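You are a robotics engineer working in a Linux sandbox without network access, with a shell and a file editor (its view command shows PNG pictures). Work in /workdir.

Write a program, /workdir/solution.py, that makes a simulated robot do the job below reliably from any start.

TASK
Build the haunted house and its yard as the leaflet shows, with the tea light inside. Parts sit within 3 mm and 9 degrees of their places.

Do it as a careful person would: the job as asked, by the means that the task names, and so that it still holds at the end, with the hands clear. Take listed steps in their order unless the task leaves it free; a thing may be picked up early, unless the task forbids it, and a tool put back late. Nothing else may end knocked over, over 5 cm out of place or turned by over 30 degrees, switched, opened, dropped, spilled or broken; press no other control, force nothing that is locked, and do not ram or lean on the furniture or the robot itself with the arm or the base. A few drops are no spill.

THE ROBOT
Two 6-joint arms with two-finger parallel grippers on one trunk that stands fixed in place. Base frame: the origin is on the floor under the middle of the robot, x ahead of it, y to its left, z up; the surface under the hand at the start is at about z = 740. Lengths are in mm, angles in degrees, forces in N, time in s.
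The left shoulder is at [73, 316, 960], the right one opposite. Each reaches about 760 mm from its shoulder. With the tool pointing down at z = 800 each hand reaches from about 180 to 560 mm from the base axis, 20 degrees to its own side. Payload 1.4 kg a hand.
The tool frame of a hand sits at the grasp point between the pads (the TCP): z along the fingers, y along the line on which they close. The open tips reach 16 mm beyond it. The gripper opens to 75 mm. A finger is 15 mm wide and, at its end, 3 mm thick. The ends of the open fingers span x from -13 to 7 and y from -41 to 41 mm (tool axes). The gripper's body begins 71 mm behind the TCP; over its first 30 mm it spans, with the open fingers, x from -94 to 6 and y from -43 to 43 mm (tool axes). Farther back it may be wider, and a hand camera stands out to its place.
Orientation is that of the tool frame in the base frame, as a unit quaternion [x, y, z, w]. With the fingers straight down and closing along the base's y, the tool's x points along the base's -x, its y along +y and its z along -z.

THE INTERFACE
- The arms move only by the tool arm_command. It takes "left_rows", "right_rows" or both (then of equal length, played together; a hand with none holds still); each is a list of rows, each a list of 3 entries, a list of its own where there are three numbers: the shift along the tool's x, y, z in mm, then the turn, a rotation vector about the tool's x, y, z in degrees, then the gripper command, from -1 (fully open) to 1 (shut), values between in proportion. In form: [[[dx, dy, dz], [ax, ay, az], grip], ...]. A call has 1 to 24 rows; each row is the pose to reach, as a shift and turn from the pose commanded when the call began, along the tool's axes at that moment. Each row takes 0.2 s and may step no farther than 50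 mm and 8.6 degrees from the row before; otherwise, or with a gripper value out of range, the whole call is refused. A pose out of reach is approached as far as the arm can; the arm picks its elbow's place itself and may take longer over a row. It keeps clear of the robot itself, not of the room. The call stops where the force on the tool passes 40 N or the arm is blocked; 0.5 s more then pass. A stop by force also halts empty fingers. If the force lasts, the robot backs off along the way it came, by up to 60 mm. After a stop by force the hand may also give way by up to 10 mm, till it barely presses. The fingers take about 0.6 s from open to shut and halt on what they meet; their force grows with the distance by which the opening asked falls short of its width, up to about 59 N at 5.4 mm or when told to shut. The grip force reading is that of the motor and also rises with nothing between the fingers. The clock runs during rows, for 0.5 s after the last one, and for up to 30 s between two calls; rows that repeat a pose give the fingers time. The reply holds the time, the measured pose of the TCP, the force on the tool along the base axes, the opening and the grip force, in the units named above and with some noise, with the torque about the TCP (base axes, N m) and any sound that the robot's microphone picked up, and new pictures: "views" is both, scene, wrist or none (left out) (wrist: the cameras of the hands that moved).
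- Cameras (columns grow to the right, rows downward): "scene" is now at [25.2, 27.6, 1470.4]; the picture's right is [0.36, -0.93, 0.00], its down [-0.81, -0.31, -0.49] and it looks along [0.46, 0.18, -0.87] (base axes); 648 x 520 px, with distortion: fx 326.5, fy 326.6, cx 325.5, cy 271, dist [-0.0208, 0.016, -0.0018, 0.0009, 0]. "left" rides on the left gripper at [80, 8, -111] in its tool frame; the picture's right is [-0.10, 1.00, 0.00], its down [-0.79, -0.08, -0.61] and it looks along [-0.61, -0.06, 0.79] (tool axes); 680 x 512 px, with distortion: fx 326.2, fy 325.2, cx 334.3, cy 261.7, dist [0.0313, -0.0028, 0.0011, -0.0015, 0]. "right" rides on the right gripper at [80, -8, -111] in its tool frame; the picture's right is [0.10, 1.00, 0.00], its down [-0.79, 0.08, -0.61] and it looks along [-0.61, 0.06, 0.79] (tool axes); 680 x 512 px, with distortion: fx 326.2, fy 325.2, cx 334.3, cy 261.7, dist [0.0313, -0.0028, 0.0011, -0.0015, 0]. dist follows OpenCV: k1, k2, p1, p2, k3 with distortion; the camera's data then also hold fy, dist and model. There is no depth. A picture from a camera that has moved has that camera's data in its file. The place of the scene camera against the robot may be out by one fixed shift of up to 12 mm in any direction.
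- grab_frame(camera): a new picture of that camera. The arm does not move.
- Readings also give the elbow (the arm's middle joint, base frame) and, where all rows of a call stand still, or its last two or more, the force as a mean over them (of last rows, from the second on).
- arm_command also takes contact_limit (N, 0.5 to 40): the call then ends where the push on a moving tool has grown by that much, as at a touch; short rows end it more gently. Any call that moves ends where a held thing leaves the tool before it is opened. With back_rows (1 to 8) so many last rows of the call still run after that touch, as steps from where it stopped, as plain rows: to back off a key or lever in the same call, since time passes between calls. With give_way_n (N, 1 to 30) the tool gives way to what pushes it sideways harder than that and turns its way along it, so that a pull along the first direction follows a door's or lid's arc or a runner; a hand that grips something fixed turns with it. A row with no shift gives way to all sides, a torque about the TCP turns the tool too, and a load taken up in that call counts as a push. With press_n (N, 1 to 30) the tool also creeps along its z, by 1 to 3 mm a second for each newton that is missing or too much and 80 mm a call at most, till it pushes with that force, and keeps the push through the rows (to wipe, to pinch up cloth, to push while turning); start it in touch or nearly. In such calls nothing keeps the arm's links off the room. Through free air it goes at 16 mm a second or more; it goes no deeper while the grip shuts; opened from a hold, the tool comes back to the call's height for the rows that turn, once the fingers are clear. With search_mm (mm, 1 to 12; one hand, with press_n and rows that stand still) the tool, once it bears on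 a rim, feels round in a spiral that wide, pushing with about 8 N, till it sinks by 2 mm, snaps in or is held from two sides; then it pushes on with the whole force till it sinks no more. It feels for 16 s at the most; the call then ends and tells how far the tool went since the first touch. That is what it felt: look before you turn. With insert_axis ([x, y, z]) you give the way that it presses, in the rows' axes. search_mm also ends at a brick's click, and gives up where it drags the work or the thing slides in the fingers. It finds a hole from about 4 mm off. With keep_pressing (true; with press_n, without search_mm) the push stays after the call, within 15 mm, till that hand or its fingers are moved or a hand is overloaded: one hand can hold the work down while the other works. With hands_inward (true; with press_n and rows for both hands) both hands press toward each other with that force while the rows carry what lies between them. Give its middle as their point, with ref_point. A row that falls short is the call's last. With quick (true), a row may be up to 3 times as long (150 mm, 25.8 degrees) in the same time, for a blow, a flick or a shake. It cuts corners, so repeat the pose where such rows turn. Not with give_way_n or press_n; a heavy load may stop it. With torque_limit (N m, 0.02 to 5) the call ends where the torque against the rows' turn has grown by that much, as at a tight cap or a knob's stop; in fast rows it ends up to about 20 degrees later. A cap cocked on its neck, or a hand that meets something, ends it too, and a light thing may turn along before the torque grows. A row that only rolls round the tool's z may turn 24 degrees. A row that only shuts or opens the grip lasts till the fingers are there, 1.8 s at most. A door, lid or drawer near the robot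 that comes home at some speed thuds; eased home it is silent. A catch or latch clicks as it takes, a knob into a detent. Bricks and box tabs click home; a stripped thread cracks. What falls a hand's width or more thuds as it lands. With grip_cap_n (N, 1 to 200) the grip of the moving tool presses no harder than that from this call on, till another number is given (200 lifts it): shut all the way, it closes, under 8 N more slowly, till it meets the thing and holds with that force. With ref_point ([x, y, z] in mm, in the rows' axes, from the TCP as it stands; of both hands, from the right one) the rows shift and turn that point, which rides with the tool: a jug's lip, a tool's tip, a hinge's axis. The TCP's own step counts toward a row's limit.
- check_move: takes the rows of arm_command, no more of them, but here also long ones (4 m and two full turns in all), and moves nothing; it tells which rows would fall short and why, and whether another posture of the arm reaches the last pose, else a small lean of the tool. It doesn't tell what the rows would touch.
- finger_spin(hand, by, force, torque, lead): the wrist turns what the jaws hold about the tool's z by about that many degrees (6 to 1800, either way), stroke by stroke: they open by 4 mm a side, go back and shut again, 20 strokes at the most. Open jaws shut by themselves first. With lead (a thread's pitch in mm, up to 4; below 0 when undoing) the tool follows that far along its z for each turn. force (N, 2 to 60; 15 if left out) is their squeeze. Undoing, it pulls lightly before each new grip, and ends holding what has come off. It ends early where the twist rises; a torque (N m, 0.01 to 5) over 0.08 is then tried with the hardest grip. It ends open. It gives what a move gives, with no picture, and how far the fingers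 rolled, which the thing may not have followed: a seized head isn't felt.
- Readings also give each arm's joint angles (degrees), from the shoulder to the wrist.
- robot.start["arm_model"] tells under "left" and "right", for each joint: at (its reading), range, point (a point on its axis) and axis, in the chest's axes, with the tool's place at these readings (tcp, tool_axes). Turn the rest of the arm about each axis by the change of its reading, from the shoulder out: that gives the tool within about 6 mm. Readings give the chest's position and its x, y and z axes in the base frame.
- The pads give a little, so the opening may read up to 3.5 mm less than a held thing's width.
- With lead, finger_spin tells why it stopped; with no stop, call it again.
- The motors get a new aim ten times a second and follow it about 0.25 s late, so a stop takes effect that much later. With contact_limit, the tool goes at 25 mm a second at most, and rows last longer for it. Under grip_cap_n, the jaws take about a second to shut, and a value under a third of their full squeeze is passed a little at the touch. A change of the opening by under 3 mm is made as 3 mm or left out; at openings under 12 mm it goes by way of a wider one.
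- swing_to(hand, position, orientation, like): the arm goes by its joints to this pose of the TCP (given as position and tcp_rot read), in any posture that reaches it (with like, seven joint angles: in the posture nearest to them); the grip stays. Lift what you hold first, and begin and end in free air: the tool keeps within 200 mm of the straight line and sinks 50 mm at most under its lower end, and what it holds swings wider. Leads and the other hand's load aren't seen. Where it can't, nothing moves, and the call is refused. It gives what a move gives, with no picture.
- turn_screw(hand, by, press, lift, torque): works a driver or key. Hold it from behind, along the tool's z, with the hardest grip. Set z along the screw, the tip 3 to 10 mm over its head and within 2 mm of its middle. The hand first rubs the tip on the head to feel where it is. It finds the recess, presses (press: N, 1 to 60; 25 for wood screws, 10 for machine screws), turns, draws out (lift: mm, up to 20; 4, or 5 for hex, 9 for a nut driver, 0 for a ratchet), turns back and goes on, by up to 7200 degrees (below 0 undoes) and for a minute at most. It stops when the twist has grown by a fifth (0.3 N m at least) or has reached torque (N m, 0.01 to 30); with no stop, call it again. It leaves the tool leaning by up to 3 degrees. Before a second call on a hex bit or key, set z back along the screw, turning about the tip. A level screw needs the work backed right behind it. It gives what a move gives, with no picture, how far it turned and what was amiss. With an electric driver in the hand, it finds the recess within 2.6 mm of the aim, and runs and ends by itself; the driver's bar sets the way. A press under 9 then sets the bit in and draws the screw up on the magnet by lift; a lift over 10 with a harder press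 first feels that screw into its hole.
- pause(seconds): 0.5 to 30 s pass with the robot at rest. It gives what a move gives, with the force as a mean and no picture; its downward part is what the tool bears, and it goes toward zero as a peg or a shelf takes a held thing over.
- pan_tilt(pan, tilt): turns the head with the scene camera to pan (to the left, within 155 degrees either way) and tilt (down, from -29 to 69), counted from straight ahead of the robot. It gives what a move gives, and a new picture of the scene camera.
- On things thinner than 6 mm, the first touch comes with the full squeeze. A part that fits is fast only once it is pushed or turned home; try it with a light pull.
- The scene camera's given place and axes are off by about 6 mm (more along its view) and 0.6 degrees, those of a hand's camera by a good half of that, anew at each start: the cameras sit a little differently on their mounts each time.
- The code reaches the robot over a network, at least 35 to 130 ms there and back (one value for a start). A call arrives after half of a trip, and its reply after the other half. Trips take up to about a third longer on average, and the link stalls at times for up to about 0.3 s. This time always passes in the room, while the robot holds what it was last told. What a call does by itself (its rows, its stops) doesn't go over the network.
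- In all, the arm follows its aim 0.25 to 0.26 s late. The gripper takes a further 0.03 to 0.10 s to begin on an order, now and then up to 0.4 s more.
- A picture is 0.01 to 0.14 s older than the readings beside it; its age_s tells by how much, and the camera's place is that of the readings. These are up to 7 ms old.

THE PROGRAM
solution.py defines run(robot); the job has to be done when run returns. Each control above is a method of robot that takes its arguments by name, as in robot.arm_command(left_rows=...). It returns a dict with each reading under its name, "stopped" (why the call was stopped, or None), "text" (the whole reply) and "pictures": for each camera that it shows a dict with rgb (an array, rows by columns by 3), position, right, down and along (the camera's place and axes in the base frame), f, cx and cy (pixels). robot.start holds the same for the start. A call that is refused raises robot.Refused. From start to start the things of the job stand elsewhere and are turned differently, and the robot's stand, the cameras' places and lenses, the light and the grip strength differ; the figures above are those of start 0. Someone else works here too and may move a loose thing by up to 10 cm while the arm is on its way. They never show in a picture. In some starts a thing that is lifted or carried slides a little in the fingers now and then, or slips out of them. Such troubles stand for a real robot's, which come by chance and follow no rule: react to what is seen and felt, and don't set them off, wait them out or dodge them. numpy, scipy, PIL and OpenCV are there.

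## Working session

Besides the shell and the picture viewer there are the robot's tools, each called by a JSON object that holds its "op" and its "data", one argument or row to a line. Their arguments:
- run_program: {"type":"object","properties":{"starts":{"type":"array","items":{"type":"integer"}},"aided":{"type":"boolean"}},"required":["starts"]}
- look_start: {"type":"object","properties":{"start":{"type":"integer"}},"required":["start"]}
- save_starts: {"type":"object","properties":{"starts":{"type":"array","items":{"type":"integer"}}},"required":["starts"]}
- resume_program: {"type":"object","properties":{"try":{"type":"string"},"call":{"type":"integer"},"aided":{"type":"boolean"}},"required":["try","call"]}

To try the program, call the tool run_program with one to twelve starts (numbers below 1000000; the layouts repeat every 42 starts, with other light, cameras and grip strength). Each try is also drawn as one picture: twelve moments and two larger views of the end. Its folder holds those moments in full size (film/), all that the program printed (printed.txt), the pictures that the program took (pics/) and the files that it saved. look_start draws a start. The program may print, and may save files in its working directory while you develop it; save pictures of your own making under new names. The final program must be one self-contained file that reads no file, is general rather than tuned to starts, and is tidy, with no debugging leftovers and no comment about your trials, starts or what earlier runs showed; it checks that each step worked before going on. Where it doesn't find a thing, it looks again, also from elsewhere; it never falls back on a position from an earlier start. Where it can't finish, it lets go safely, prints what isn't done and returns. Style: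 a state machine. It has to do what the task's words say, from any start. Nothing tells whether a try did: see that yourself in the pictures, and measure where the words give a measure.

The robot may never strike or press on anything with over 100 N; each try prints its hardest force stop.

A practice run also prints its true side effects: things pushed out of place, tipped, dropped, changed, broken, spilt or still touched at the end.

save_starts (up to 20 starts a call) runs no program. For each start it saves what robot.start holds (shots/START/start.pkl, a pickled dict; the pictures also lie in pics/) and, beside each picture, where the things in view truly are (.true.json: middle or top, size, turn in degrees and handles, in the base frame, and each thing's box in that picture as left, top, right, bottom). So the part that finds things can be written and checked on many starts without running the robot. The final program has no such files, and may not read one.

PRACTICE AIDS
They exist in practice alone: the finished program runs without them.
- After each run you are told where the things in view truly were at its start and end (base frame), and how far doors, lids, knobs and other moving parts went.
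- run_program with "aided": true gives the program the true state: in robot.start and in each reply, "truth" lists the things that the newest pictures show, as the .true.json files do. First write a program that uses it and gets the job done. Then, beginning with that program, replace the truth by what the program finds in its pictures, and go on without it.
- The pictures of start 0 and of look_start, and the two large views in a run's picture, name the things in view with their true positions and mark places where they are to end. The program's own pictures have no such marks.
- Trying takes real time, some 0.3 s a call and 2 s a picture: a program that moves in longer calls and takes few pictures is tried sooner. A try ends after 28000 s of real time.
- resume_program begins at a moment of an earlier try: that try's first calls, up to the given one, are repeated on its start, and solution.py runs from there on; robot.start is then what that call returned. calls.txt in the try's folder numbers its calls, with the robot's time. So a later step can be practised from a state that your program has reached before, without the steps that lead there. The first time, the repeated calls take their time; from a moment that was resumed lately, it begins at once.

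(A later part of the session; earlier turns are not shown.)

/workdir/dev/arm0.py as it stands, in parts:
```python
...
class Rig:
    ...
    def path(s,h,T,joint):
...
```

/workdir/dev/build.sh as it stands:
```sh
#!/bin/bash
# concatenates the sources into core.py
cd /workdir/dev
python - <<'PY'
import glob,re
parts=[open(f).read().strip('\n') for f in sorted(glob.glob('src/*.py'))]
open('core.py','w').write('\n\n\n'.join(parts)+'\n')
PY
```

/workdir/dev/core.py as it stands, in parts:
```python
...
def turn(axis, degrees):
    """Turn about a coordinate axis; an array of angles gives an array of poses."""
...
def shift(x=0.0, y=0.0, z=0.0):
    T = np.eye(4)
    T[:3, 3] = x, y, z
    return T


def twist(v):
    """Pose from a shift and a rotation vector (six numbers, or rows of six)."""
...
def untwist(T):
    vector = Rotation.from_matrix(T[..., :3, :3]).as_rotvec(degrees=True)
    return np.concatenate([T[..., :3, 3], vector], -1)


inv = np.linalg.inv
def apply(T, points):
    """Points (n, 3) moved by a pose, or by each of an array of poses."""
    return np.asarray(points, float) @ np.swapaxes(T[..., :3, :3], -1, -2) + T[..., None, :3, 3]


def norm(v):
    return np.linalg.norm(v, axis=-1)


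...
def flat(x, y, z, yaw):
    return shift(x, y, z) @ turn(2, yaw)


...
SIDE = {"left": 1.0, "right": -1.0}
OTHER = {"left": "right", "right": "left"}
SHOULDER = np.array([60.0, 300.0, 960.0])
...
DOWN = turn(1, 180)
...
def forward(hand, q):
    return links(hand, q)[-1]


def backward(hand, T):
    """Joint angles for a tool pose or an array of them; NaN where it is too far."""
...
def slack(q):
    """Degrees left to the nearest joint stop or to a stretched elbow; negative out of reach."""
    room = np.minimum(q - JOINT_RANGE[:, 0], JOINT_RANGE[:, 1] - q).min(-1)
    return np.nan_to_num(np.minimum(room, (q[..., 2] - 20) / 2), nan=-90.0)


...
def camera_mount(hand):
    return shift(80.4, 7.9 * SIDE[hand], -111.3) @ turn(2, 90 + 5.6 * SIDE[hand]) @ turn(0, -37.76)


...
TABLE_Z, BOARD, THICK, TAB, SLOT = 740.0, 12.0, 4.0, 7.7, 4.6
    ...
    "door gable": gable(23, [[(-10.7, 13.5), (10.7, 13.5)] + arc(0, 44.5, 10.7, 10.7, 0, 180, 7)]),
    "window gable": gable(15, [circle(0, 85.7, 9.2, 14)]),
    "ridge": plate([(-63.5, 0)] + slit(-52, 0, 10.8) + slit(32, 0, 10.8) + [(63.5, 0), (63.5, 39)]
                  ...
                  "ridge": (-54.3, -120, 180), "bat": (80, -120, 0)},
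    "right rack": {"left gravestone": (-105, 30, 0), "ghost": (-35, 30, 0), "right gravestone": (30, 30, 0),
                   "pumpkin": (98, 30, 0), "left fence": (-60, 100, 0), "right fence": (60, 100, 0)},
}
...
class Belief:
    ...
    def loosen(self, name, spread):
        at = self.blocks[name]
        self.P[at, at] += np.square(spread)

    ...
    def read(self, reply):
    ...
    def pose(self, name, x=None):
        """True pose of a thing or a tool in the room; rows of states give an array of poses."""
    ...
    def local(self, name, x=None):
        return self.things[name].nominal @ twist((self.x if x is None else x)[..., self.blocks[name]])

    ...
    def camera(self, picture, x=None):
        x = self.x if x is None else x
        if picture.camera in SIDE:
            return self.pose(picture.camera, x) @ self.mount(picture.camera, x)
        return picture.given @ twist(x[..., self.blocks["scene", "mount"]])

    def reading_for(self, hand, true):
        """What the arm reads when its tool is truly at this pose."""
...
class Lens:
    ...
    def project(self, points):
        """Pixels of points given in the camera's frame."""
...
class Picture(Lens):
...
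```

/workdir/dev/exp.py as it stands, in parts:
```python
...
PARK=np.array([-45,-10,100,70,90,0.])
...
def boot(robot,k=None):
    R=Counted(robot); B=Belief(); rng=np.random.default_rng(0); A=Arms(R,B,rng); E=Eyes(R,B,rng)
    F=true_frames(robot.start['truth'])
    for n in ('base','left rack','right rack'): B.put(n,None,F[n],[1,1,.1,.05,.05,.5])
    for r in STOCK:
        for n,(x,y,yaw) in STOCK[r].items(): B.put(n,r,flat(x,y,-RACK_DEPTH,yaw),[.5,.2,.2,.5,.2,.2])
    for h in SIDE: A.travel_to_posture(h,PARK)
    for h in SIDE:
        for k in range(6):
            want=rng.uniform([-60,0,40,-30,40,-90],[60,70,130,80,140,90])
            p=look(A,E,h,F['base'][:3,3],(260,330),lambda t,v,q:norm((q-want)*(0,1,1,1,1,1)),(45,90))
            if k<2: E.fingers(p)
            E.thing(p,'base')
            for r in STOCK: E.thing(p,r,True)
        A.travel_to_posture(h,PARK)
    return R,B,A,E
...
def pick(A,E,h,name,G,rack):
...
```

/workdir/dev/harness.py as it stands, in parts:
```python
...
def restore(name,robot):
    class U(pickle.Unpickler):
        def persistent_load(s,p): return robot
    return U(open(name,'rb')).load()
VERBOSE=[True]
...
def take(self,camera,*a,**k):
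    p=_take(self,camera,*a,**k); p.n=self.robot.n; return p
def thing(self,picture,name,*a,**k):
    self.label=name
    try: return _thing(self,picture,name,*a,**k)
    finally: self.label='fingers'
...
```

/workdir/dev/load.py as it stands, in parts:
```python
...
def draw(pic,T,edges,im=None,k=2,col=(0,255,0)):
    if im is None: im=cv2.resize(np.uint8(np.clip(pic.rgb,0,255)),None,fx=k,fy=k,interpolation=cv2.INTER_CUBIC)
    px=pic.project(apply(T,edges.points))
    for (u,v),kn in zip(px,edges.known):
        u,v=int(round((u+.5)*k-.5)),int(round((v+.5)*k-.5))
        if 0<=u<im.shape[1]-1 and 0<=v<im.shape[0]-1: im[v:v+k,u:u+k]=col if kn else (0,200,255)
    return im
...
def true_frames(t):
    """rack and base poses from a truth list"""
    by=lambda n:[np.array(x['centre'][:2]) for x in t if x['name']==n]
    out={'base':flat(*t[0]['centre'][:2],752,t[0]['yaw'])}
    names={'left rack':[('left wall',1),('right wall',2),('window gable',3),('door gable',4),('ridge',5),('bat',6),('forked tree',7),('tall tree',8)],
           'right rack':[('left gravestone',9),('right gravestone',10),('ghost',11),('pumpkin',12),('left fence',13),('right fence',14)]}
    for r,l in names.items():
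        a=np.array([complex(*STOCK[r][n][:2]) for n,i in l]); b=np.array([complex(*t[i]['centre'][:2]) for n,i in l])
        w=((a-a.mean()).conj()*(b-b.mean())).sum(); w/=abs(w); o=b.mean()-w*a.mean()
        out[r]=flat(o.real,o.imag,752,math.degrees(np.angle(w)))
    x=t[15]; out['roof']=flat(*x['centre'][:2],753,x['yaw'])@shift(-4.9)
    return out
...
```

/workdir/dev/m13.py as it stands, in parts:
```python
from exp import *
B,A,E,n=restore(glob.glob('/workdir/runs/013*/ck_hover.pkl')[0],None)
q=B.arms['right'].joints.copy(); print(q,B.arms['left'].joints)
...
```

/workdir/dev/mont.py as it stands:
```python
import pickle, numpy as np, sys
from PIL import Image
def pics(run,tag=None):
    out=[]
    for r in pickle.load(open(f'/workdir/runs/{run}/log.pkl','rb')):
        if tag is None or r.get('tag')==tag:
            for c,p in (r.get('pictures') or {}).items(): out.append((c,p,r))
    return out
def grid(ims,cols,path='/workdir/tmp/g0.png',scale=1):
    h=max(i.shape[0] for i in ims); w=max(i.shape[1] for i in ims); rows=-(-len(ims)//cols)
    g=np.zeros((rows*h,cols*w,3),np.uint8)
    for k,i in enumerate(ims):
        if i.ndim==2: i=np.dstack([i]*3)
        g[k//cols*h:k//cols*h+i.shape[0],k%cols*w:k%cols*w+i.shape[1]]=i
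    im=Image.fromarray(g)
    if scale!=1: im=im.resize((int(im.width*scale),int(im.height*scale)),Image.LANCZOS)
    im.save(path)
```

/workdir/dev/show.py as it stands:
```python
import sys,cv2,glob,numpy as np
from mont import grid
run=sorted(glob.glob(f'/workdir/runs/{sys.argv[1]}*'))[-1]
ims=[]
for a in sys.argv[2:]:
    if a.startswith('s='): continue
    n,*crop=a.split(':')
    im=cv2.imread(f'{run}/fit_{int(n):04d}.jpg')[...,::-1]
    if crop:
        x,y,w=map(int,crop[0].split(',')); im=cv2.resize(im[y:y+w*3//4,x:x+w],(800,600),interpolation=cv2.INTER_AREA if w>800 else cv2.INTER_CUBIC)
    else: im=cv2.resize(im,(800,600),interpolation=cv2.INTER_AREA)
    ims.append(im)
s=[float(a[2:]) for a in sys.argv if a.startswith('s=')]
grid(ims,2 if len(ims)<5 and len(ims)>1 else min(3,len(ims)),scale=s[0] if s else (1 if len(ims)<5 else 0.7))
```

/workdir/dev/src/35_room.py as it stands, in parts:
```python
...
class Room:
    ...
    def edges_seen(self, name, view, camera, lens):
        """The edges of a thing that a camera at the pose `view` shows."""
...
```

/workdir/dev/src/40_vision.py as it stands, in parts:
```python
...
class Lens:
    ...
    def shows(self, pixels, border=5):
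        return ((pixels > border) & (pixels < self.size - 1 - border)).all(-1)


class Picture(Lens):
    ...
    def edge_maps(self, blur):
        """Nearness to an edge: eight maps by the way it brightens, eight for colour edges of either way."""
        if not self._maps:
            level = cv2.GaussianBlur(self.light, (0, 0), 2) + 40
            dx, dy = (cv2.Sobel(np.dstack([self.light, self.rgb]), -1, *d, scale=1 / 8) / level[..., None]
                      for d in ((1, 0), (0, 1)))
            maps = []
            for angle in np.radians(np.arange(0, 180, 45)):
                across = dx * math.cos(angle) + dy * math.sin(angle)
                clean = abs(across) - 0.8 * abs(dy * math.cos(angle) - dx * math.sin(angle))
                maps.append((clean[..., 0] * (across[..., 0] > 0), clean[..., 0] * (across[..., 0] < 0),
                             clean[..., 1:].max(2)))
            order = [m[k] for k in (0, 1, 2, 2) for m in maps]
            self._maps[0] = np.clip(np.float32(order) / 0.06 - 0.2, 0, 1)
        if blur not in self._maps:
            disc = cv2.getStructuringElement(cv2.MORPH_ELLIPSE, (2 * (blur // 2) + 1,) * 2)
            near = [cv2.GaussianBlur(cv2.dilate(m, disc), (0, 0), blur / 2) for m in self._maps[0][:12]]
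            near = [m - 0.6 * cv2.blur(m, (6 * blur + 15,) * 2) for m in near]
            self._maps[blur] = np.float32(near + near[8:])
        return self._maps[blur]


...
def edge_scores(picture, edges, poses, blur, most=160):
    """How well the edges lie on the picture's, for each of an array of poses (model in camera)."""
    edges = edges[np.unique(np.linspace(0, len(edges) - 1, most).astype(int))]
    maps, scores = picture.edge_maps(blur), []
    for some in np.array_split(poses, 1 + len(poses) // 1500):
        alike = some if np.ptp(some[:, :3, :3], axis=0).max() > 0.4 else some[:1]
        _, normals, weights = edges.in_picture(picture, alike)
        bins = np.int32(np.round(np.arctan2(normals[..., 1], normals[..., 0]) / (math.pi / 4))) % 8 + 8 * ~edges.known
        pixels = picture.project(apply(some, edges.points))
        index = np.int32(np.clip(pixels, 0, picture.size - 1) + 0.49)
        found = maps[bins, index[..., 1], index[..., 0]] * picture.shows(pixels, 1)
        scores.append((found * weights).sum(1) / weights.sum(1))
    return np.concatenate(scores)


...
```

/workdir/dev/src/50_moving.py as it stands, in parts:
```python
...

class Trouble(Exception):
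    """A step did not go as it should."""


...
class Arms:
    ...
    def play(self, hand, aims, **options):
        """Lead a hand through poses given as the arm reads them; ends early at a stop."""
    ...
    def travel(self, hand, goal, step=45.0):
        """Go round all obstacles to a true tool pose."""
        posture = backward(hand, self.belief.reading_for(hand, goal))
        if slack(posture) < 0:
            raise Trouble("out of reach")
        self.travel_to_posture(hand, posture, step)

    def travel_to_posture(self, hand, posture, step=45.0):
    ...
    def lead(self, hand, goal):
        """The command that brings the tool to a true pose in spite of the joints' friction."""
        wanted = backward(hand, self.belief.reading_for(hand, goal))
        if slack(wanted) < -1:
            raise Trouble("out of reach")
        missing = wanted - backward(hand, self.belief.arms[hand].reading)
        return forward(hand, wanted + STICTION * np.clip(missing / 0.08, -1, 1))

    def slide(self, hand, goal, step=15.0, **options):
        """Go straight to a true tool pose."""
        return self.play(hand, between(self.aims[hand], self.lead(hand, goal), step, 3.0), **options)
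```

```bash
cd /workdir/dev
python show.py 014 82 84 58 60
```

```text
(no output)
```

View /workdir/tmp/g0.png

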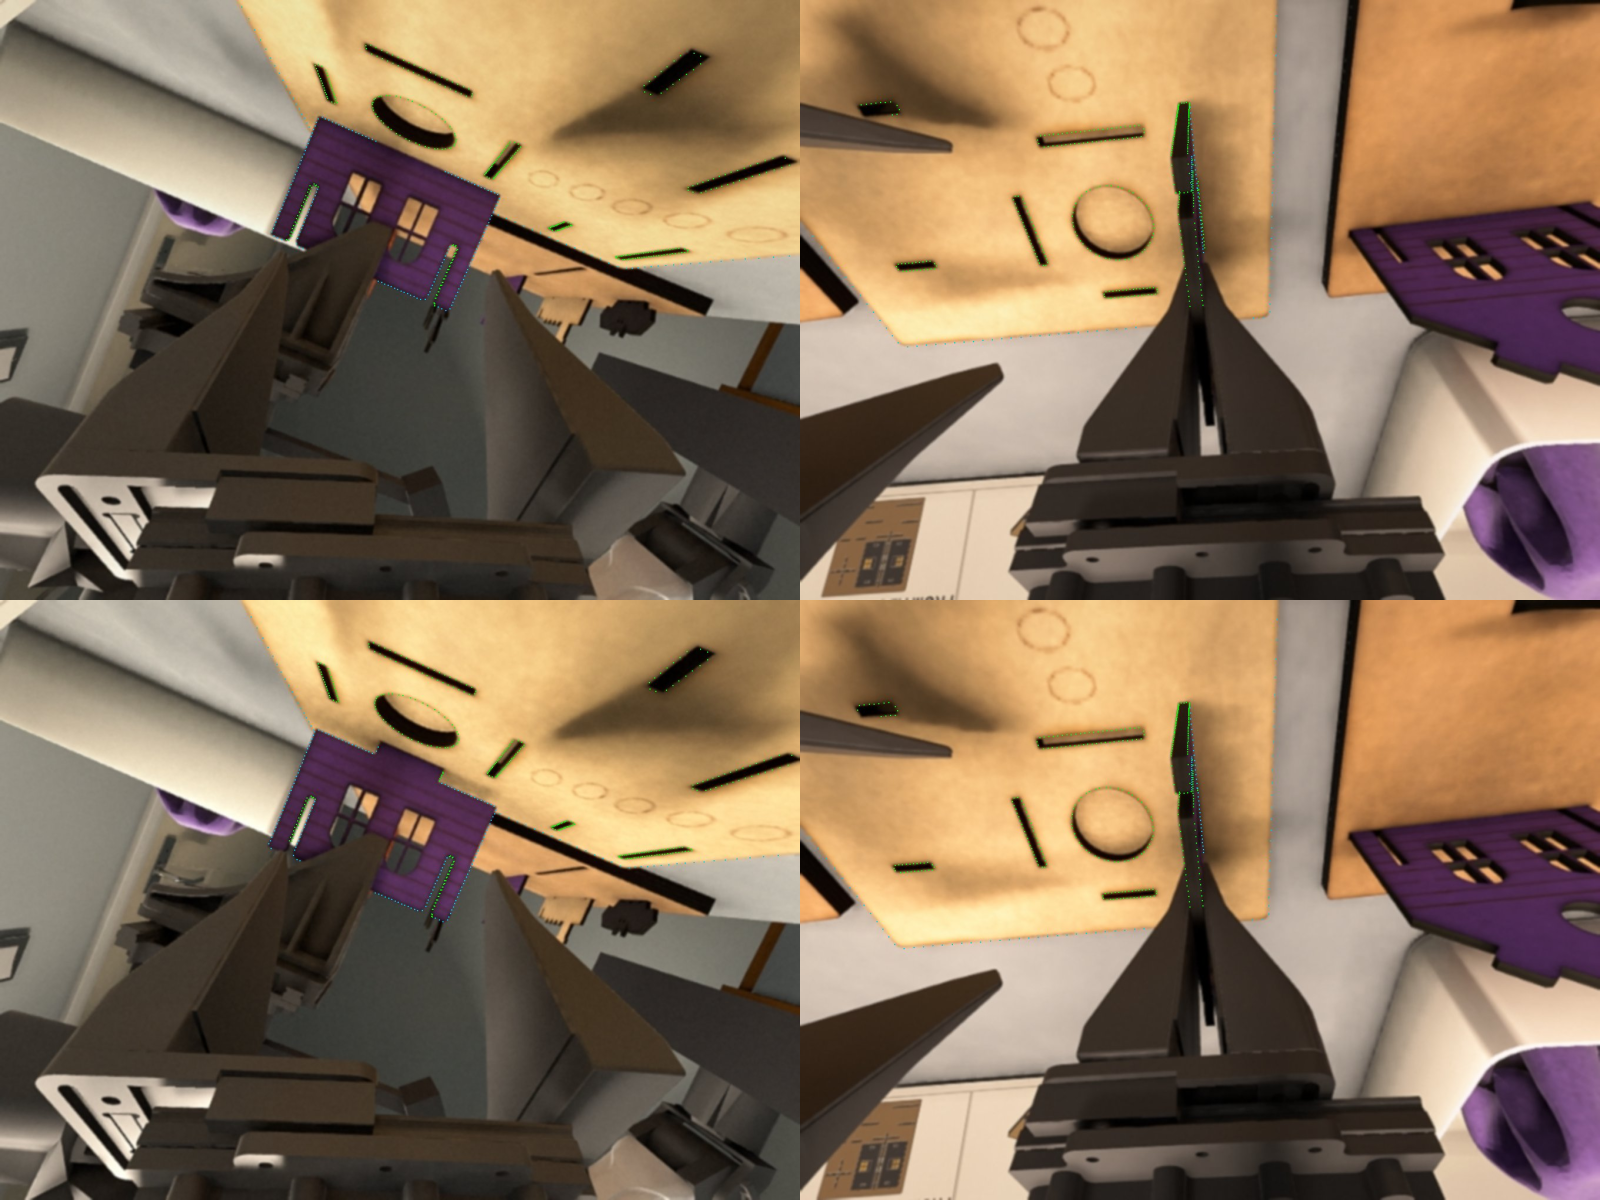

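```bash
cd /workdir/dev; df -h /workdir | tail -1; ls ../runs/013_start4/pics | head -30 | tr '\n' ' '; cat >> load.py <<'EOF'
def load_pic(path):
    import json
    from PIL import Image
    d={k:np.array(v) if isinstance(v,list) else v for k,v in json.load(open(path[:-4]+'.json')).items()}
    d['rgb']=np.array(Image.open(path)); return Picture(path[:-4].split('_')[-1],d)
EOF
cat > m14.py <<'EOF'
from exp import *
B,A,E,n=restore(glob.glob('/workdir/runs/013*/ck_hover.pkl')[0],None)
fs=sorted(glob.glob('/workdir/runs/013_start4/pics/*left.png'))
P=[load_pic(f) for f in fs]; T=B.arms['left'].reading
p=P[3]; print([norm(x.given[:3,3]-(T@camera_mount('left'))[:3,3]).round(1) for x in P])
room=Room(B); V=B.camera(p); ims=[]
im=None
for nme in ('base','right wall'):
    e=room.edges_seen(nme,V,'left',p); im=draw(p,inv(V)@B.pose(nme),e,im,k=7)
u,v=np.int32(p.project((inv(V)@B.pose('right wall'))[:3,3])*7)
raw=cv2.resize(np.uint8(255*(p.rgb.clip(0,255)/255)**0.6),None,fx=7,fy=7,interpolation=cv2.INTER_CUBIC)
grid([im[v-750:v+450,u-300:u+300],raw[v-750:v+450,u-300:u+300]],2)
EOF
python m14.py
```

```text
/dev/vda        252G  2.5G   79G   3% /
041_left.json 041_left.png 043_left.json 043_left.png 053_left.json 053_left.png 056_right.json 056_right.png 058_left.json 058_left.png 064_right.json 064_right.png 065_left.json 065_left.png 068_left.json 068_left.png 075_right.json 075_right.png 076_left.json 076_left.png 079_left.json 079_left.png 085_right.json 085_right.png 086_left.json 086_left.png 089_left.json 089_left.png [np.float64(208.2), np.float64(201.3), np.float64(3.3), np.float64(0.5), np.float64(16.8), np.float64(8.8), np.float64(13.8), np.float64(10.4), np.float64(16.2), np.float64(8.8)]
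```

View /workdir/tmp/g0.png

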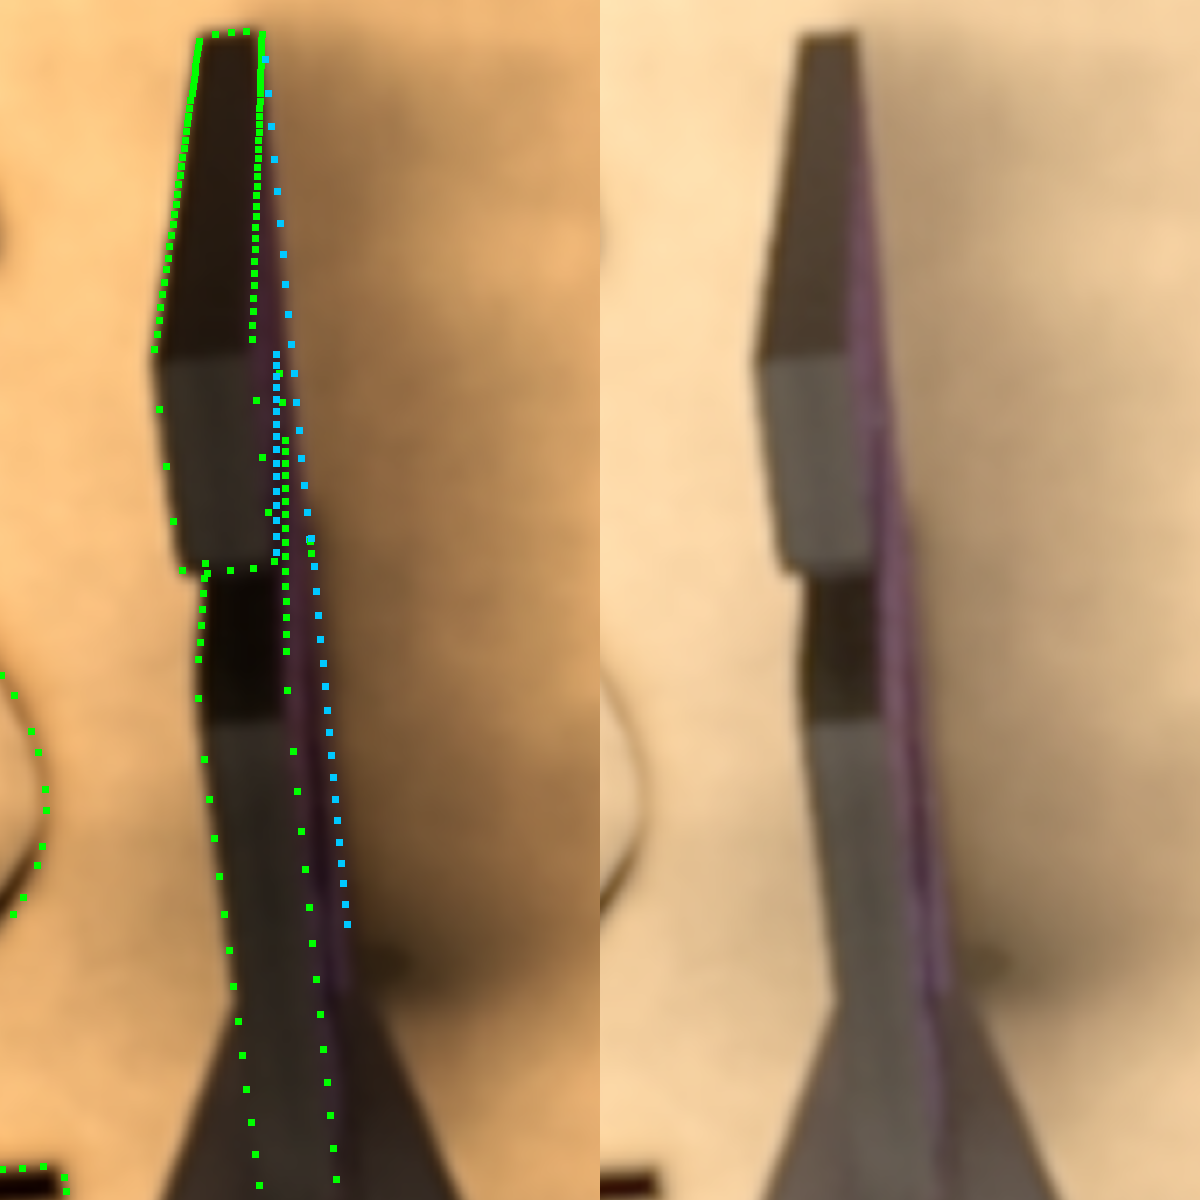

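```bash
cd /workdir/dev; python - <<'EOF'
s=open('src/50_moving.py').read()
s=s.replace('''

class Trouble(Exception):''','''STIFFNESS = np.array([80, 80, 80, 12, 10, 10]) * 1000 * math.pi / 180  # N mm per degree


class Trouble(Exception):''')
s+='''
    def bearing(self, hand, goal, force, point):
        """The command under which the tool, held at a true pose, exerts a force at a point."""
        wanted = backward(hand, self.belief.reading_for(hand, goal))
        if slack(wanted) < -1:
            raise Trouble("out of reach")
        moved = apply(forward(hand, wanted + np.vstack([np.zeros(6), 0.01 * np.eye(6)])), apply(inv(goal), [point]))[:, 0]
        torques = (moved[1:] - moved[0]) @ force / math.radians(0.01)
        return forward(hand, wanted + torques / STIFFNESS)
'''
open('src/50_moving.py','w').write(s)
s=open('exp.py').read()
s=s.replace("for k in range(6):\n            want","for k in range(4):\n            want")
s=s.replace("    for h in SIDE: A.travel_to_posture(h,PARK)\n    for h in SIDE:\n","    A.travel_to_posture(OTHER[k],PARK)\n    for h in [k]:\n").replace("        A.travel_to_posture(h,PARK)\n    return","    return")
open('exp.py','w').write(s)
s=open('src/40_vision.py').read()
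s=s.replace("self._maps[0] = np.clip(np.float32(order) / 0.06 - 0.2, 0, 1)","self._maps[0] = [np.uint8(np.clip(m / 0.06 - 0.2, 0, 1) * 255) for m in order[:12]]")
s=s.replace("for m in self._maps[0][:12]]","for m in self._maps[0]]")
s=s.replace("near = [m - 0.6 * cv2.blur(m, (6 * blur + 15,) * 2) for m in near]\n            self._maps[blur] = np.float32(near + near[8:])",
"near = [cv2.addWeighted(m, 0.5, cv2.blur(m, (6 * blur + 15,) * 2), -0.3, 80) for m in near]\n            self._maps[blur] = np.array(near + near[8:])")
s=s.replace("found = maps[bins, index[..., 1], index[..., 0]] * picture.shows(pixels, 1)","found = (maps[bins, index[..., 1], index[..., 0]] - 80.0) / 127 * picture.shows(pixels, 1)")
s=s.replace("order = [m[k] for k in (0, 1, 2, 2) for m in maps]","order = [m[k] for k in (0, 1, 2) for m in maps]").replace("for m in order[:12]]","for m in order]")
s=s.replace("1 + len(poses) // 1500","1 + len(poses) // 500")
open('src/40_vision.py','w').write(s)
EOF
./build.sh
cat > ../solution.py <<'EOF'
import os; os.environ['OMP_NUM_THREADS']='1'; os.environ['OPENBLAS_NUM_THREADS']='1'
import sys; sys.path.insert(0,'/workdir/dev')
from exp import *
import resource
cv2.setNumThreads(1)
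def run(robot):
    S=int(os.getcwd().split('start')[-1]); VERBOSE[0]=False
    h,name,rack,gz,place,half={4:('left','right wall','left rack',62,flat(-77,42,-TAB,90),19),6:('left','right wall','left rack',62,flat(-35,0,-TAB,0),19),
       13:('right','left fence','right rack',35,flat(70,-96,-TAB,0),27),46:('right','left fence','right rack',35,flat(70,-96,-TAB,0),27),
       48:('right','ghost','right rack',50,flat(-85,-52,-TAB,0),12),55:('left','window gable','left rack',100,flat(-35,84,-TAB,0),15),
       88:('right','left gravestone','right rack',36,flat(48,-18,-TAB,0),7.5),97:('left','right wall','left rack',62,flat(7,42,-TAB,90),19)}[S]
    R,B,A,E=boot(robot,h)
    G=shift(z=gz)@turn(2,0 if h=='left' else 180)@DOWN
    pick(A,E,h,name,G,rack)
    mouth=lambda:B.pose('base')@place@shift(z=TAB)
    tool=lambda T:mouth()@T@inv(B.local(name))
    state=lambda:untwist(inv(mouth())@B.pose(name)).round(1)
    A.travel(h,tool(shift(z=12)),35); p=E.take(h); E.thing(p,'base'); E.thing(p,name)
    rng=np.random.default_rng(S); now=lambda:[r[2] for r in R.real if r[2]][-1]
    def bear(T,fy,fz):
        M=mouth(); return A.bearing(h,tool(T),M[:3,:3]@(0,fy,-fz),M[:3,3])
    def ramp(a,b,n): return list(a@twist(np.arange(1,n+1)[:,None]/n*untwist(inv(a)@b)))
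    for trial in range(9):
        mode,tilt,Fz=[('sweep',4,3.5),('lean',3,3.0),('sweep',4,2.3),('sweep',0,3.5)][trial%4] if trial<8 else ('lean',0,3.0)
        off,yaw=rng.uniform(-1.2,1.2),rng.uniform(-.7,.7); up=(half-1.5)*math.sin(math.radians(tilt)); log=[]
        if mode=='sweep':
            P=lambda y,z:shift(0,off+y,z+up)@turn(2,yaw)@turn(1,tilt)
            A.slide(h,tool(P(0,2.5))); t0=now(); s=state(); log.append(('hover',s[1],round(s[2]-up,1)))
            a=A.lead(h,tool(P(0,0))); A.play(h,ramp(A.aims[h],a,1)+ramp(a,bear(P(0,0),0,Fz),2)); s=state(); log.append(('down',s[1],round(s[2]-up,1)))
            sg=-np.sign(s[1]-off); f=0.35*Fz; k=0; targets=[1.0*sg,-1.4*sg,2.4*sg,-2.6*sg]
            for i in range(9):
                if s[2]-up<-1.7 or k==4: break
                y=targets[k]; d=np.sign(y); b=bear(P(y,0),d*f,Fz); m=ramp(A.aims[h],b,4)[1]
                A.play(h,[m]+ramp(m,b,3)); s=state(); log.append((round(d*f,1),s[1],round(s[2]-up,1)))
                short=d*(y+off-s[1])
                if short<0.4: k+=1; f+=0.1*short
                else: f+=0.4
        else:
            d=1 if (mouth()[:2,1]@(mouth()[:2,3]-SHOULDER[:2]*(1,SIDE[h])))<0 else -1
            P=lambda y,z,lean:shift(0,off+d*y,z+up)@turn(2,yaw)@turn(0,-d*lean)@shift(y=-2*d)@turn(1,tilt)
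            A.slide(h,tool(P(0.8,3,12))); t0=now(); s=state(); log.append(('hover',s[1],round(s[2]-up,1)))
            a=A.lead(h,tool(P(0.8,0,12))); b=bear(P(0.8,-.5,12),0,Fz*.8); c=bear(P(2,-1,12),d*2.0,Fz*.8)
            A.play(h,[a]+ramp(a,b,2)+ramp(b,c,3)); s=state(); log.append(('drag',s[1],round(s[2]-up,1)))
            A.play(h,ramp(c,bear(P(2,-2,2),d*1.0,Fz),3)); s=state(); log.append(('up',s[1],round(s[2]-up,1)))
        t1=now(); inn=s[2]-up<-1.7
        if inn: A.play(h,ramp(A.aims[h],bear(shift(0,s[1],-TAB),0,2.5),3)); log.append(('home',*state()))
        b0=B.pose('base')
        A.slide(h,tool(shift(0,state()[1],4)),6)
        B.loosen('base',[1.5,1.5,0,0,0,.7]); B.loosen(name,[.4,0,.4,0,.7,0]); p=E.take(h); E.thing(p,'base'); E.thing(p,name)
        print(mode,tilt,Fz,f'off {off:.1f} yaw {yaw:.1f}','IN' if inn else 'FAIL',f'{t1-t0:.1f}s',str(log).replace('np.float64','').replace('(','').replace(')','').replace("'",''),'| base',untwist(inv(b0)@B.pose('base'))[[0,1,5]].round(1),'hand',untwist(G@B.local(name))[[0,2,4]].round(1),file=open('log.txt','a'))
    print('rss',resource.getrusage(resource.RUSAGE_SELF).ru_maxrss//1024,'cpu',time.process_time(),'real',sum(r[3] for r in R.real))
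EOF
```

```text
(no output)
```

{"op": "run_program", "data": {
  "starts": [4,6,13,46,48,55,88,97],
  "aided": true
}}

```text
start 4: the program ran to its end; ended at 132 s after 95 calls; force stops 0; side effects: hh side is still touched; picture: runs/015_start4/film.png
truly, at the start (base frame, mm): yard base middle [425.0, 60.0, 746.0], turned -90.0 degrees; side wall middle [318.0, 399.0, 783.0], turned -88.0 degrees; side wall middle [322.0, 263.0, 783.0], turned -88.0 degrees; window gable middle [481.0, 268.0, 805.0], turned -88.0 degrees; door gable middle [478.0, 404.0, 805.0], turned -88.0 degrees; chimney ridge middle [253.0, 384.0, 775.0], turned -88.0 degrees; bat cutout middle [257.0, 249.0, 765.0], turned -88.0 degrees; forked tree middle [393.0, 393.0, 800.0], turned -88.0 degrees; tall tree middle [396.0, 273.0, 805.0], turned -88.0 degrees; gravestone cutout middle [395.0, -101.0, 768.0], turned -87.0 degrees; gravestone cutout middle [402.0, -236.0, 768.0], turned -87.0 degrees; ghost cutout middle [399.0, -171.0, 777.0], turned -87.0 degrees; yard pumpkin middle [406.0, -304.0, 770.0], turned -87.0 degrees; picket fence middle [467.0, -143.0, 767.0], turned -87.0 degrees; picket fence middle [474.0, -262.0, 767.0], turned -87.0 degrees; roof board middle [242.0, -114.0, 763.0], turned -56.0 degrees
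truly, at the end (base frame, mm): yard base middle [425.0, 60.0, 746.0], turned -90.0 degrees; side wall middle [318.0, 399.0, 783.0], turned -88.0 degrees; side wall middle [464.0, 150.0, 797.0], turned 0.0 degrees; window gable middle [481.0, 268.0, 805.0], turned -88.0 degrees; chimney ridge middle [253.0, 384.0, 775.0], turned -88.0 degrees; bat cutout middle [257.0, 249.0, 765.0], turned -88.0 degrees; tall tree middle [396.0, 273.0, 805.0], turned -88.0 degrees; gravestone cutout middle [395.0, -101.0, 768.0], turned -87.0 degrees; gravestone cutout middle [402.0, -236.0, 768.0], turned -87.0 degrees; ghost cutout middle [399.0, -171.0, 777.0], turned -87.0 degrees; yard pumpkin middle [406.0, -304.0, 770.0], turned -87.0 degrees; picket fence middle [467.0, -143.0, 767.0], turned -87.0 degrees; picket fence middle [474.0, -262.0, 767.0], turned -87.0 degrees; roof board middle [242.0, -114.0, 763.0], turned -56.0 degrees; roof board middle [301.0, -229.0, 763.0], turned -87.0 degrees; battery tea light middle [283.0, -326.0, 771.0], turned 163.0 degrees
at grasp [ 0.26 -0.07 -0.33 -0.05  0.16 -0.11]
width 3.1
rss 187 cpu 11.635083367 real 500.52424478530884

start 6: the program ran to its end; ended at 118 s after 92 calls; force stops 0; side effects: hh side is still touched; picture: runs/015_start6/film.png
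truly, at the start (base frame, mm): yard base middle [425.0, 60.0, 746.0], turned -90.0 degrees; side wall middle [319.0, 404.0, 783.0], turned -86.0 degrees; side wall middle [329.0, 269.0, 783.0], turned -86.0 degrees; window gable middle [488.0, 280.0, 805.0], turned -86.0 degrees; door gable middle [478.0, 416.0, 805.0], turned -86.0 degrees; chimney ridge middle [255.0, 386.0, 775.0], turned -86.0 degrees; bat cutout middle [265.0, 252.0, 765.0], turned -86.0 degrees; forked tree middle [394.0, 402.0, 800.0], turned -86.0 degrees; tall tree middle [403.0, 282.0, 805.0], turned -86.0 degrees; gravestone cutout middle [415.0, -110.0, 768.0], turned -90.0 degrees; gravestone cutout middle [415.0, -245.0, 768.0], turned -90.0 degrees; ghost cutout middle [415.0, -180.0, 777.0], turned -90.0 degrees; yard pumpkin middle [415.0, -313.0, 770.0], turned -90.0 degrees; picket fence middle [485.0, -155.0, 767.0], turned -90.0 degrees; picket fence middle [485.0, -275.0, 767.0], turned -90.0 degrees; roof board middle [353.0, -87.0, 763.0], turned -169.0 degrees
truly, at the end (base frame, mm): yard base middle [423.0, 60.0, 746.0], turned -90.0 degrees; side wall middle [418.0, 96.0, 795.0], turned -89.0 degrees; window gable middle [488.0, 280.0, 805.0], turned -86.0 degrees; chimney ridge middle [255.0, 386.0, 775.0], turned -86.0 degrees; bat cutout middle [265.0, 252.0, 765.0], turned -86.0 degrees; gravestone cutout middle [415.0, -110.0, 768.0], turned -90.0 degrees; gravestone cutout middle [415.0, -245.0, 768.0], turned -90.0 degrees; ghost cutout middle [415.0, -180.0, 777.0], turned -90.0 degrees; yard pumpkin middle [415.0, -313.0, 770.0], turned -90.0 degrees; picket fence middle [485.0, -155.0, 767.0], turned -90.0 degrees; picket fence middle [485.0, -275.0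, 767.0], turned -90.0 degrees; roof board middle [353.0, -87.0, 763.0], turned -169.0 degrees; roof board middle [278.0, -227.0, 763.0], turned -83.0 degrees; battery tea light middle [330.0, -331.0, 771.0], turned -32.0 degrees; wall rack middle [379.0, 341.0, 746.0], turned -86.0 degrees; figure rack middle [385.0, -215.0, 746.0], turned -90.0 degrees
at grasp [-0.42 -0.11  0.17  0.32 -0.22 -0.05]
width 3.1
rss 184 cpu 11.585082116 real 462.2176775932312

start 13: the program ran to its end; ended at 126 s after 96 calls; force stops 0; side effects: hh fence is still touched; picture: runs/015_start13/film.png
truly, at the start (base frame, mm): yard base middle [383.0, 63.0, 746.0], turned -87.0 degrees; side wall middle [314.0, 413.0, 783.0], turned -93.0 degrees; side wall middle [308.0, 278.0, 783.0], turned -93.0 degrees; window gable middle [468.0, 270.0, 805.0], turned -93.0 degrees; door gable middle [474.0, 406.0, 805.0], turned -93.0 degrees; chimney ridge middle [249.0, 403.0, 775.0], turned -93.0 degrees; bat cutout middle [242.0, 269.0, 765.0], turned -93.0 degrees; forked tree middle [389.0, 402.0, 800.0], turned -93.0 degrees; tall tree middle [383.0, 282.0, 805.0], turned -93.0 degrees; gravestone cutout middle [408.0, -109.0, 768.0], turned -91.0 degrees; gravestone cutout middle [405.0, -244.0, 768.0], turned -91.0 degrees; ghost cutout middle [406.0, -179.0, 777.0], turned -91.0 degrees; yard pumpkin middle [403.0, -312.0, 770.0], turned -91.0 degrees; picket fence middle [477.0, -156.0, 767.0], turned -91.0 degrees; picket fence middle [474.0, -276.0, 767.0], turned -91.0 degrees; roof board middle [307.0, -137.0, 763.0], turned -91.0 degrees
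truly, at the end (base frame, mm): yard base middle [376.0, 62.0, 746.0], turned -89.0 degrees; side wall middle [314.0, 413.0, 783.0], turned -93.0 degrees; side wall middle [308.0, 278.0, 783.0], turned -93.0 degrees; window gable middle [468.0, 270.0, 805.0], turned -93.0 degrees; door gable middle [474.0, 406.0, 805.0], turned -93.0 degrees; chimney ridge middle [249.0, 403.0, 775.0], turned -93.0 degrees; bat cutout middle [242.0, 269.0, 765.0], turned -93.0 degrees; forked tree middle [389.0, 402.0, 800.0], turned -93.0 degrees; tall tree middle [383.0, 282.0, 805.0], turned -93.0 degrees; gravestone cutout middle [408.0, -109.0, 768.0], turned -91.0 degrees; ghost cutout middle [406.0, -179.0, 777.0], turned -91.0 degrees; picket fence middle [281.0, -11.0, 779.0], turned -88.0 degrees; picket fence middle [474.0, -276.0, 767.0], turned -91.0 degrees; roof board middle [307.0, -137.0, 763.0], turned -91.0 degrees; roof board middle [305.0, -229.0, 763.0], turned -91.0 degrees; figure rack middle [375.0, -214.0, 746.0], turned -91.0 degrees
at grasp [ 0.7   0.08 -0.18 -0.08 -0.23  0.03]
width 3.5
rss 183 cpu 11.43272153 real 614.753408908844

start 46: the program ran to its end; ended at 138 s after 103 calls; force stops 0; side effects: hh fence is still touched; picture: runs/015_start46/film.png
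truly, at the start (base frame, mm): yard base middle [425.0, 60.0, 746.0], turned -90.0 degrees; side wall middle [318.0, 399.0, 783.0], turned -88.0 degrees; side wall middle [321.0, 263.0, 783.0], turned -88.0 degrees; window gable middle [481.0, 268.0, 805.0], turned -88.0 degrees; door gable middle [478.0, 404.0, 805.0], turned -88.0 degrees; chimney ridge middle [253.0, 384.0, 775.0], turned -88.0 degrees; bat cutout middle [257.0, 249.0, 765.0], turned -88.0 degrees; forked tree middle [393.0, 393.0, 800.0], turned -88.0 degrees; tall tree middle [396.0, 273.0, 805.0], turned -88.0 degrees; gravestone cutout middle [395.0, -101.0, 768.0], turned -87.0 degrees; gravestone cutout middle [402.0, -236.0, 768.0], turned -87.0 degrees; ghost cutout middle [399.0, -171.0, 777.0], turned -87.0 degrees; yard pumpkin middle [406.0, -304.0, 770.0], turned -87.0 degrees; picket fence middle [467.0, -142.0, 767.0], turned -87.0 degrees; picket fence middle [474.0, -262.0, 767.0], turned -87.0 degrees; roof board middle [242.0, -114.0, 763.0], turned -56.0 degrees
truly, at the end (base frame, mm): yard base middle [415.0, 57.0, 746.0], turned -91.0 degrees; side wall middle [318.0, 399.0, 783.0], turned -88.0 degrees; side wall middle [321.0, 263.0, 783.0], turned -88.0 degrees; window gable middle [481.0, 268.0, 805.0], turned -88.0 degrees; door gable middle [478.0, 404.0, 805.0], turned -88.0 degrees; chimney ridge middle [253.0, 384.0, 775.0], turned -88.0 degrees; bat cutout middle [257.0, 249.0, 765.0], turned -88.0 degrees; forked tree middle [393.0, 393.0, 800.0], turned -88.0 degrees; tall tree middle [396.0, 273.0, 805.0], turned -88.0 degrees; gravestone cutout middle [395.0, -101.0, 768.0], turned -87.0 degrees; ghost cutout middle [399.0, -171.0, 777.0], turned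 -87.0 degrees; picket fence middle [319.0, -12.0, 779.0], turned -90.0 degrees; roof board middle [242.0, -114.0, 763.0], turned -56.0 degrees; roof board middle [302.0, -228.0, 763.0], turned -87.0 degrees; figure rack middle [371.0, -208.0, 746.0], turned -87.0 degrees; wall rack middle [375.0, 333.0, 746.0], turned -88.0 degrees
at grasp [ 0.68 -0.37 -0.16 -0.18  0.11  0.21]
width 3.4
rss 187 cpu 11.349682142 real 656.5440137386322

start 48: the program crashed; ended at 28 s after 18 calls; force stops 0; side effects: hh ghost is still touched; picture: runs/015_start48/film.png
truly, at the start (base frame, mm): yard base middle [425.0, 60.0, 746.0], turned -90.0 degrees; side wall middle [319.0, 404.0, 783.0], turned -86.0 degrees; side wall middle [329.0, 269.0, 783.0], turned -86.0 degrees; window gable middle [488.0, 280.0, 805.0], turned -86.0 degrees; door gable middle [478.0, 416.0, 805.0], turned -86.0 degrees; chimney ridge middle [255.0, 386.0, 775.0], turned -86.0 degrees; bat cutout middle [265.0, 252.0, 765.0], turned -86.0 degrees; forked tree middle [394.0, 402.0, 800.0], turned -86.0 degrees; tall tree middle [403.0, 282.0, 805.0], turned -86.0 degrees; gravestone cutout middle [415.0, -110.0, 768.0], turned -90.0 degrees; gravestone cutout middle [415.0, -245.0, 768.0], turned -90.0 degrees; ghost cutout middle [415.0, -180.0, 777.0], turned -90.0 degrees; yard pumpkin middle [415.0, -313.0, 770.0], turned -90.0 degrees; picket fence middle [485.0, -155.0, 767.0], turned -90.0 degrees; picket fence middle [485.0, -275.0, 767.0], turned -90.0 degrees; roof board middle [353.0, -87.0, 763.0], turned -169.0 degrees
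truly, at the end (base frame, mm): yard base middle [425.0, 60.0, 746.0], turned -90.0 degrees; side wall middle [319.0, 404.0, 783.0], turned -86.0 degrees; side wall middle [329.0, 269.0, 783.0], turned -86.0 degrees; window gable middle [488.0, 280.0, 805.0], turned -86.0 degrees; door gable middle [478.0, 416.0, 805.0], turned -86.0 degrees; chimney ridge middle [255.0, 386.0, 775.0], turned -86.0 degrees; bat cutout middle [265.0, 252.0, 765.0], turned -86.0 degrees; forked tree middle [394.0, 402.0, 800.0], turned -86.0 degrees; tall tree middle [403.0, 282.0, 805.0], turned -86.0 degrees; gravestone cutout middle [415.0, -110.0, 768.0], turned -90.0 degrees; gravestone cutout middle [415.0, -245.0, 768.0], turned -90.0 degrees; ghost cutout middle [414.0, -180.0, 847.0], turned -90.0 degrees; yard pumpkin middle [415.0, -313.0, 770.0], turned -90.0 degrees; picket fence middle [485.0, -155.0, 767.0], turned -90.0 degrees; picket fence middle [485.0, -275.0, 767.0], turned -90.0 degrees; roof board middle [353.0, -87.0, 763.0], turned -169.0 degrees
at grasp [ 0.25  0.02 -0.26 -0.1   0.06  0.16]
width 3.0
Traceback (most recent call last):
  File "solution.py", line 18, in run
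    A.travel(h,tool(shift(z=12)),35); p=E.take(h); E.thing(p,'base'); E.thing(p,name)
    ~~~~~~~~^^^^^^^^^^^^^^^^^^^^^^^^
  File "/workdir/dev/core.py", line 1110, in travel
    raise Trouble("out of reach")
core.Trouble: out of reach

start 55: the program ran to its end; ended at 120 s after 92 calls; force stops 0; side effects: hh back is still touched; picture: runs/015_start55/film.png
truly, at the start (base frame, mm): yard base middle [383.0, 63.0, 746.0], turned -87.0 degrees; side wall middle [314.0, 413.0, 783.0], turned -93.0 degrees; side wall middle [308.0, 278.0, 783.0], turned -93.0 degrees; window gable middle [468.0, 270.0, 805.0], turned -93.0 degrees; door gable middle [474.0, 406.0, 805.0], turned -93.0 degrees; chimney ridge middle [249.0, 403.0, 775.0], turned -93.0 degrees; bat cutout middle [242.0, 269.0, 765.0], turned -93.0 degrees; forked tree middle [389.0, 402.0, 800.0], turned -93.0 degrees; tall tree middle [383.0, 282.0, 805.0], turned -93.0 degrees; gravestone cutout middle [408.0, -109.0, 768.0], turned -91.0 degrees; gravestone cutout middle [405.0, -244.0, 768.0], turned -91.0 degrees; ghost cutout middle [406.0, -179.0, 777.0], turned -91.0 degrees; yard pumpkin middle [403.0, -312.0, 770.0], turned -91.0 degrees; picket fence middle [477.0, -156.0, 767.0], turned -91.0 degrees; picket fence middle [474.0, -276.0, 767.0], turned -91.0 degrees; roof board middle [307.0, -137.0, 763.0], turned -91.0 degrees
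truly, at the end (base frame, mm): yard base middle [383.0, 63.0, 746.0], turned -87.0 degrees; side wall middle [314.0, 413.0, 783.0], turned -93.0 degrees; side wall middle [308.0, 278.0, 783.0], turned -93.0 degrees; window gable middle [465.0, 103.0, 813.0], turned -87.0 degrees; chimney ridge middle [249.0, 403.0, 775.0], turned -93.0 degrees; bat cutout middle [242.0, 269.0, 765.0], turned -93.0 degrees; forked tree middle [389.0, 402.0, 800.0], turned -93.0 degrees; tall tree middle [383.0, 282.0, 805.0], turned -93.0 degrees; gravestone cutout middle [408.0, -109.0, 768.0], turned -91.0 degrees; gravestone cutout middle [405.0, -244.0, 768.0], turned -91.0 degrees; ghost cutout middle [406.0, -179.0, 777.0], turned -91.0 degrees; yard pumpkin middle [403.0, -312.0, 770.0], turned -91.0 degrees; picket fence middle [477.0, -156.0, 767.0], turned -91.0 degrees; picket fence middle [474.0, -276.0, 767.0], turned -91.0 degrees; roof board middle [307.0, -137.0, 763.0], turned -91.0 degrees; roof board middle [305.0, -229.0, 763.0], turned -91.0 degrees
at grasp [ 0.1  -0.15 -0.34 -0.13  0.04 -0.02]
width 3.1
rss 184 cpu 11.421135267 real 558.3068196773529

start 88: the program ran to its end; ended at 116 s after 89 calls; force stops 0; side effects: hh grave is still touched; picture: runs/015_start88/film.png
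truly, at the start (base frame, mm): yard base middle [425.0, 60.0, 746.0], turned -90.0 degrees; side wall middle [318.0, 399.0, 783.0], turned -88.0 degrees; side wall middle [322.0, 263.0, 783.0], turned -88.0 degrees; window gable middle [481.0, 268.0, 805.0], turned -88.0 degrees; door gable middle [478.0, 404.0, 805.0], turned -88.0 degrees; chimney ridge middle [253.0, 384.0, 775.0], turned -88.0 degrees; bat cutout middle [257.0, 249.0, 765.0], turned -88.0 degrees; forked tree middle [393.0, 393.0, 800.0], turned -88.0 degrees; tall tree middle [396.0, 273.0, 805.0], turned -88.0 degrees; gravestone cutout middle [395.0, -101.0, 768.0], turned -87.0 degrees; gravestone cutout middle [402.0, -236.0, 768.0], turned -87.0 degrees; ghost cutout middle [399.0, -171.0, 777.0], turned -87.0 degrees; yard pumpkin middle [406.0, -304.0, 770.0], turned -87.0 degrees; picket fence middle [467.0, -143.0, 767.0], turned -87.0 degrees; picket fence middle [474.0, -262.0, 767.0], turned -87.0 degrees; roof board middle [242.0, -114.0, 763.0], turned -56.0 degrees
truly, at the end (base frame, mm): yard base middle [419.0, 59.0, 746.0], turned -91.0 degrees; side wall middle [318.0, 399.0, 783.0], turned -88.0 degrees; side wall middle [322.0, 263.0, 783.0], turned -88.0 degrees; window gable middle [481.0, 268.0, 805.0], turned -88.0 degrees; door gable middle [478.0, 404.0, 805.0], turned -88.0 degrees; chimney ridge middle [253.0, 384.0, 775.0], turned -88.0 degrees; bat cutout middle [257.0, 249.0, 765.0], turned -88.0 degrees; forked tree middle [393.0, 393.0, 800.0], turned -88.0 degrees; tall tree middle [396.0, 273.0, 805.0], turned -88.0 degrees; gravestone cutout middle [396.0, 8.0, 782.0], turned -91.0 degrees; ghost cutout middle [399.0, -171.0, 777.0], turned -87.0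 degrees; picket fence middle [467.0, -143.0, 767.0], turned -87.0 degrees; roof board middle [242.0, -114.0, 763.0], turned -56.0 degrees; roof board middle [301.0, -229.0, 763.0], turned -87.0 degrees; figure rack middle [370.0, -208.0, 746.0], turned -87.0 degrees; wall rack middle [375.0, 333.0, 746.0], turned -88.0 degrees
at grasp [-0.57  0.32 -0.5   0.03 -0.1  -0.03]
width 3.0
rss 186 cpu 11.860381023 real 472.15075397491455

start 97: the program ran to its end; ended at 95 s after 73 calls; force stops 0; side effects: hh side is still touched; picture: runs/015_start97/film.png
truly, at the start (base frame, mm): yard base middle [383.0, 63.0, 746.0], turned -87.0 degrees; side wall middle [314.0, 413.0, 783.0], turned -93.0 degrees; side wall middle [308.0, 278.0, 783.0], turned -93.0 degrees; window gable middle [468.0, 270.0, 805.0], turned -93.0 degrees; door gable middle [474.0, 406.0, 805.0], turned -93.0 degrees; chimney ridge middle [249.0, 403.0, 775.0], turned -93.0 degrees; bat cutout middle [242.0, 269.0, 765.0], turned -93.0 degrees; forked tree middle [389.0, 402.0, 800.0], turned -93.0 degrees; tall tree middle [383.0, 282.0, 805.0], turned -93.0 degrees; gravestone cutout middle [408.0, -109.0, 768.0], turned -91.0 degrees; gravestone cutout middle [405.0, -244.0, 768.0], turned -91.0 degrees; ghost cutout middle [406.0, -179.0, 777.0], turned -91.0 degrees; yard pumpkin middle [403.0, -312.0, 770.0], turned -91.0 degrees; picket fence middle [477.0, -156.0, 767.0], turned -91.0 degrees; picket fence middle [474.0, -276.0, 767.0], turned -91.0 degrees; roof board middle [307.0, -137.0, 763.0], turned -91.0 degrees
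truly, at the end (base frame, mm): yard base middle [383.0, 63.0, 746.0], turned -87.0 degrees; side wall middle [314.0, 413.0, 783.0], turned -93.0 degrees; side wall middle [424.0, 58.0, 797.0], turned 3.0 degrees; window gable middle [468.0, 270.0, 805.0], turned -93.0 degrees; door gable middle [474.0, 406.0, 805.0], turned -93.0 degrees; chimney ridge middle [249.0, 403.0, 775.0], turned -93.0 degrees; bat cutout middle [242.0, 269.0, 765.0], turned -93.0 degrees; forked tree middle [389.0, 402.0, 800.0], turned -93.0 degrees; tall tree middle [383.0, 282.0, 805.0], turned -93.0 degrees; gravestone cutout middle [408.0, -109.0, 768.0], turned -91.0 degrees; gravestone cutout middle [405.0, -244.0, 768.0], turned -91.0 degrees; ghost cutout middle [406.0, -179.0, 777.0], turned -91.0 degrees; yard pumpkin middle [403.0, -312.0, 770.0], turned -91.0 degrees; picket fence middle [477.0, -156.0, 767.0], turned -91.0 degrees; picket fence middle [474.0, -276.0, 767.0], turned -91.0 degrees; roof board middle [307.0, -137.0, 763.0], turned -91.0 degrees
at grasp [ 0.07  0.46 -0.98 -0.05 -0.05  0.24]
width 3.0
rss 183 cpu 12.200772169 real 366.2064459323883
```

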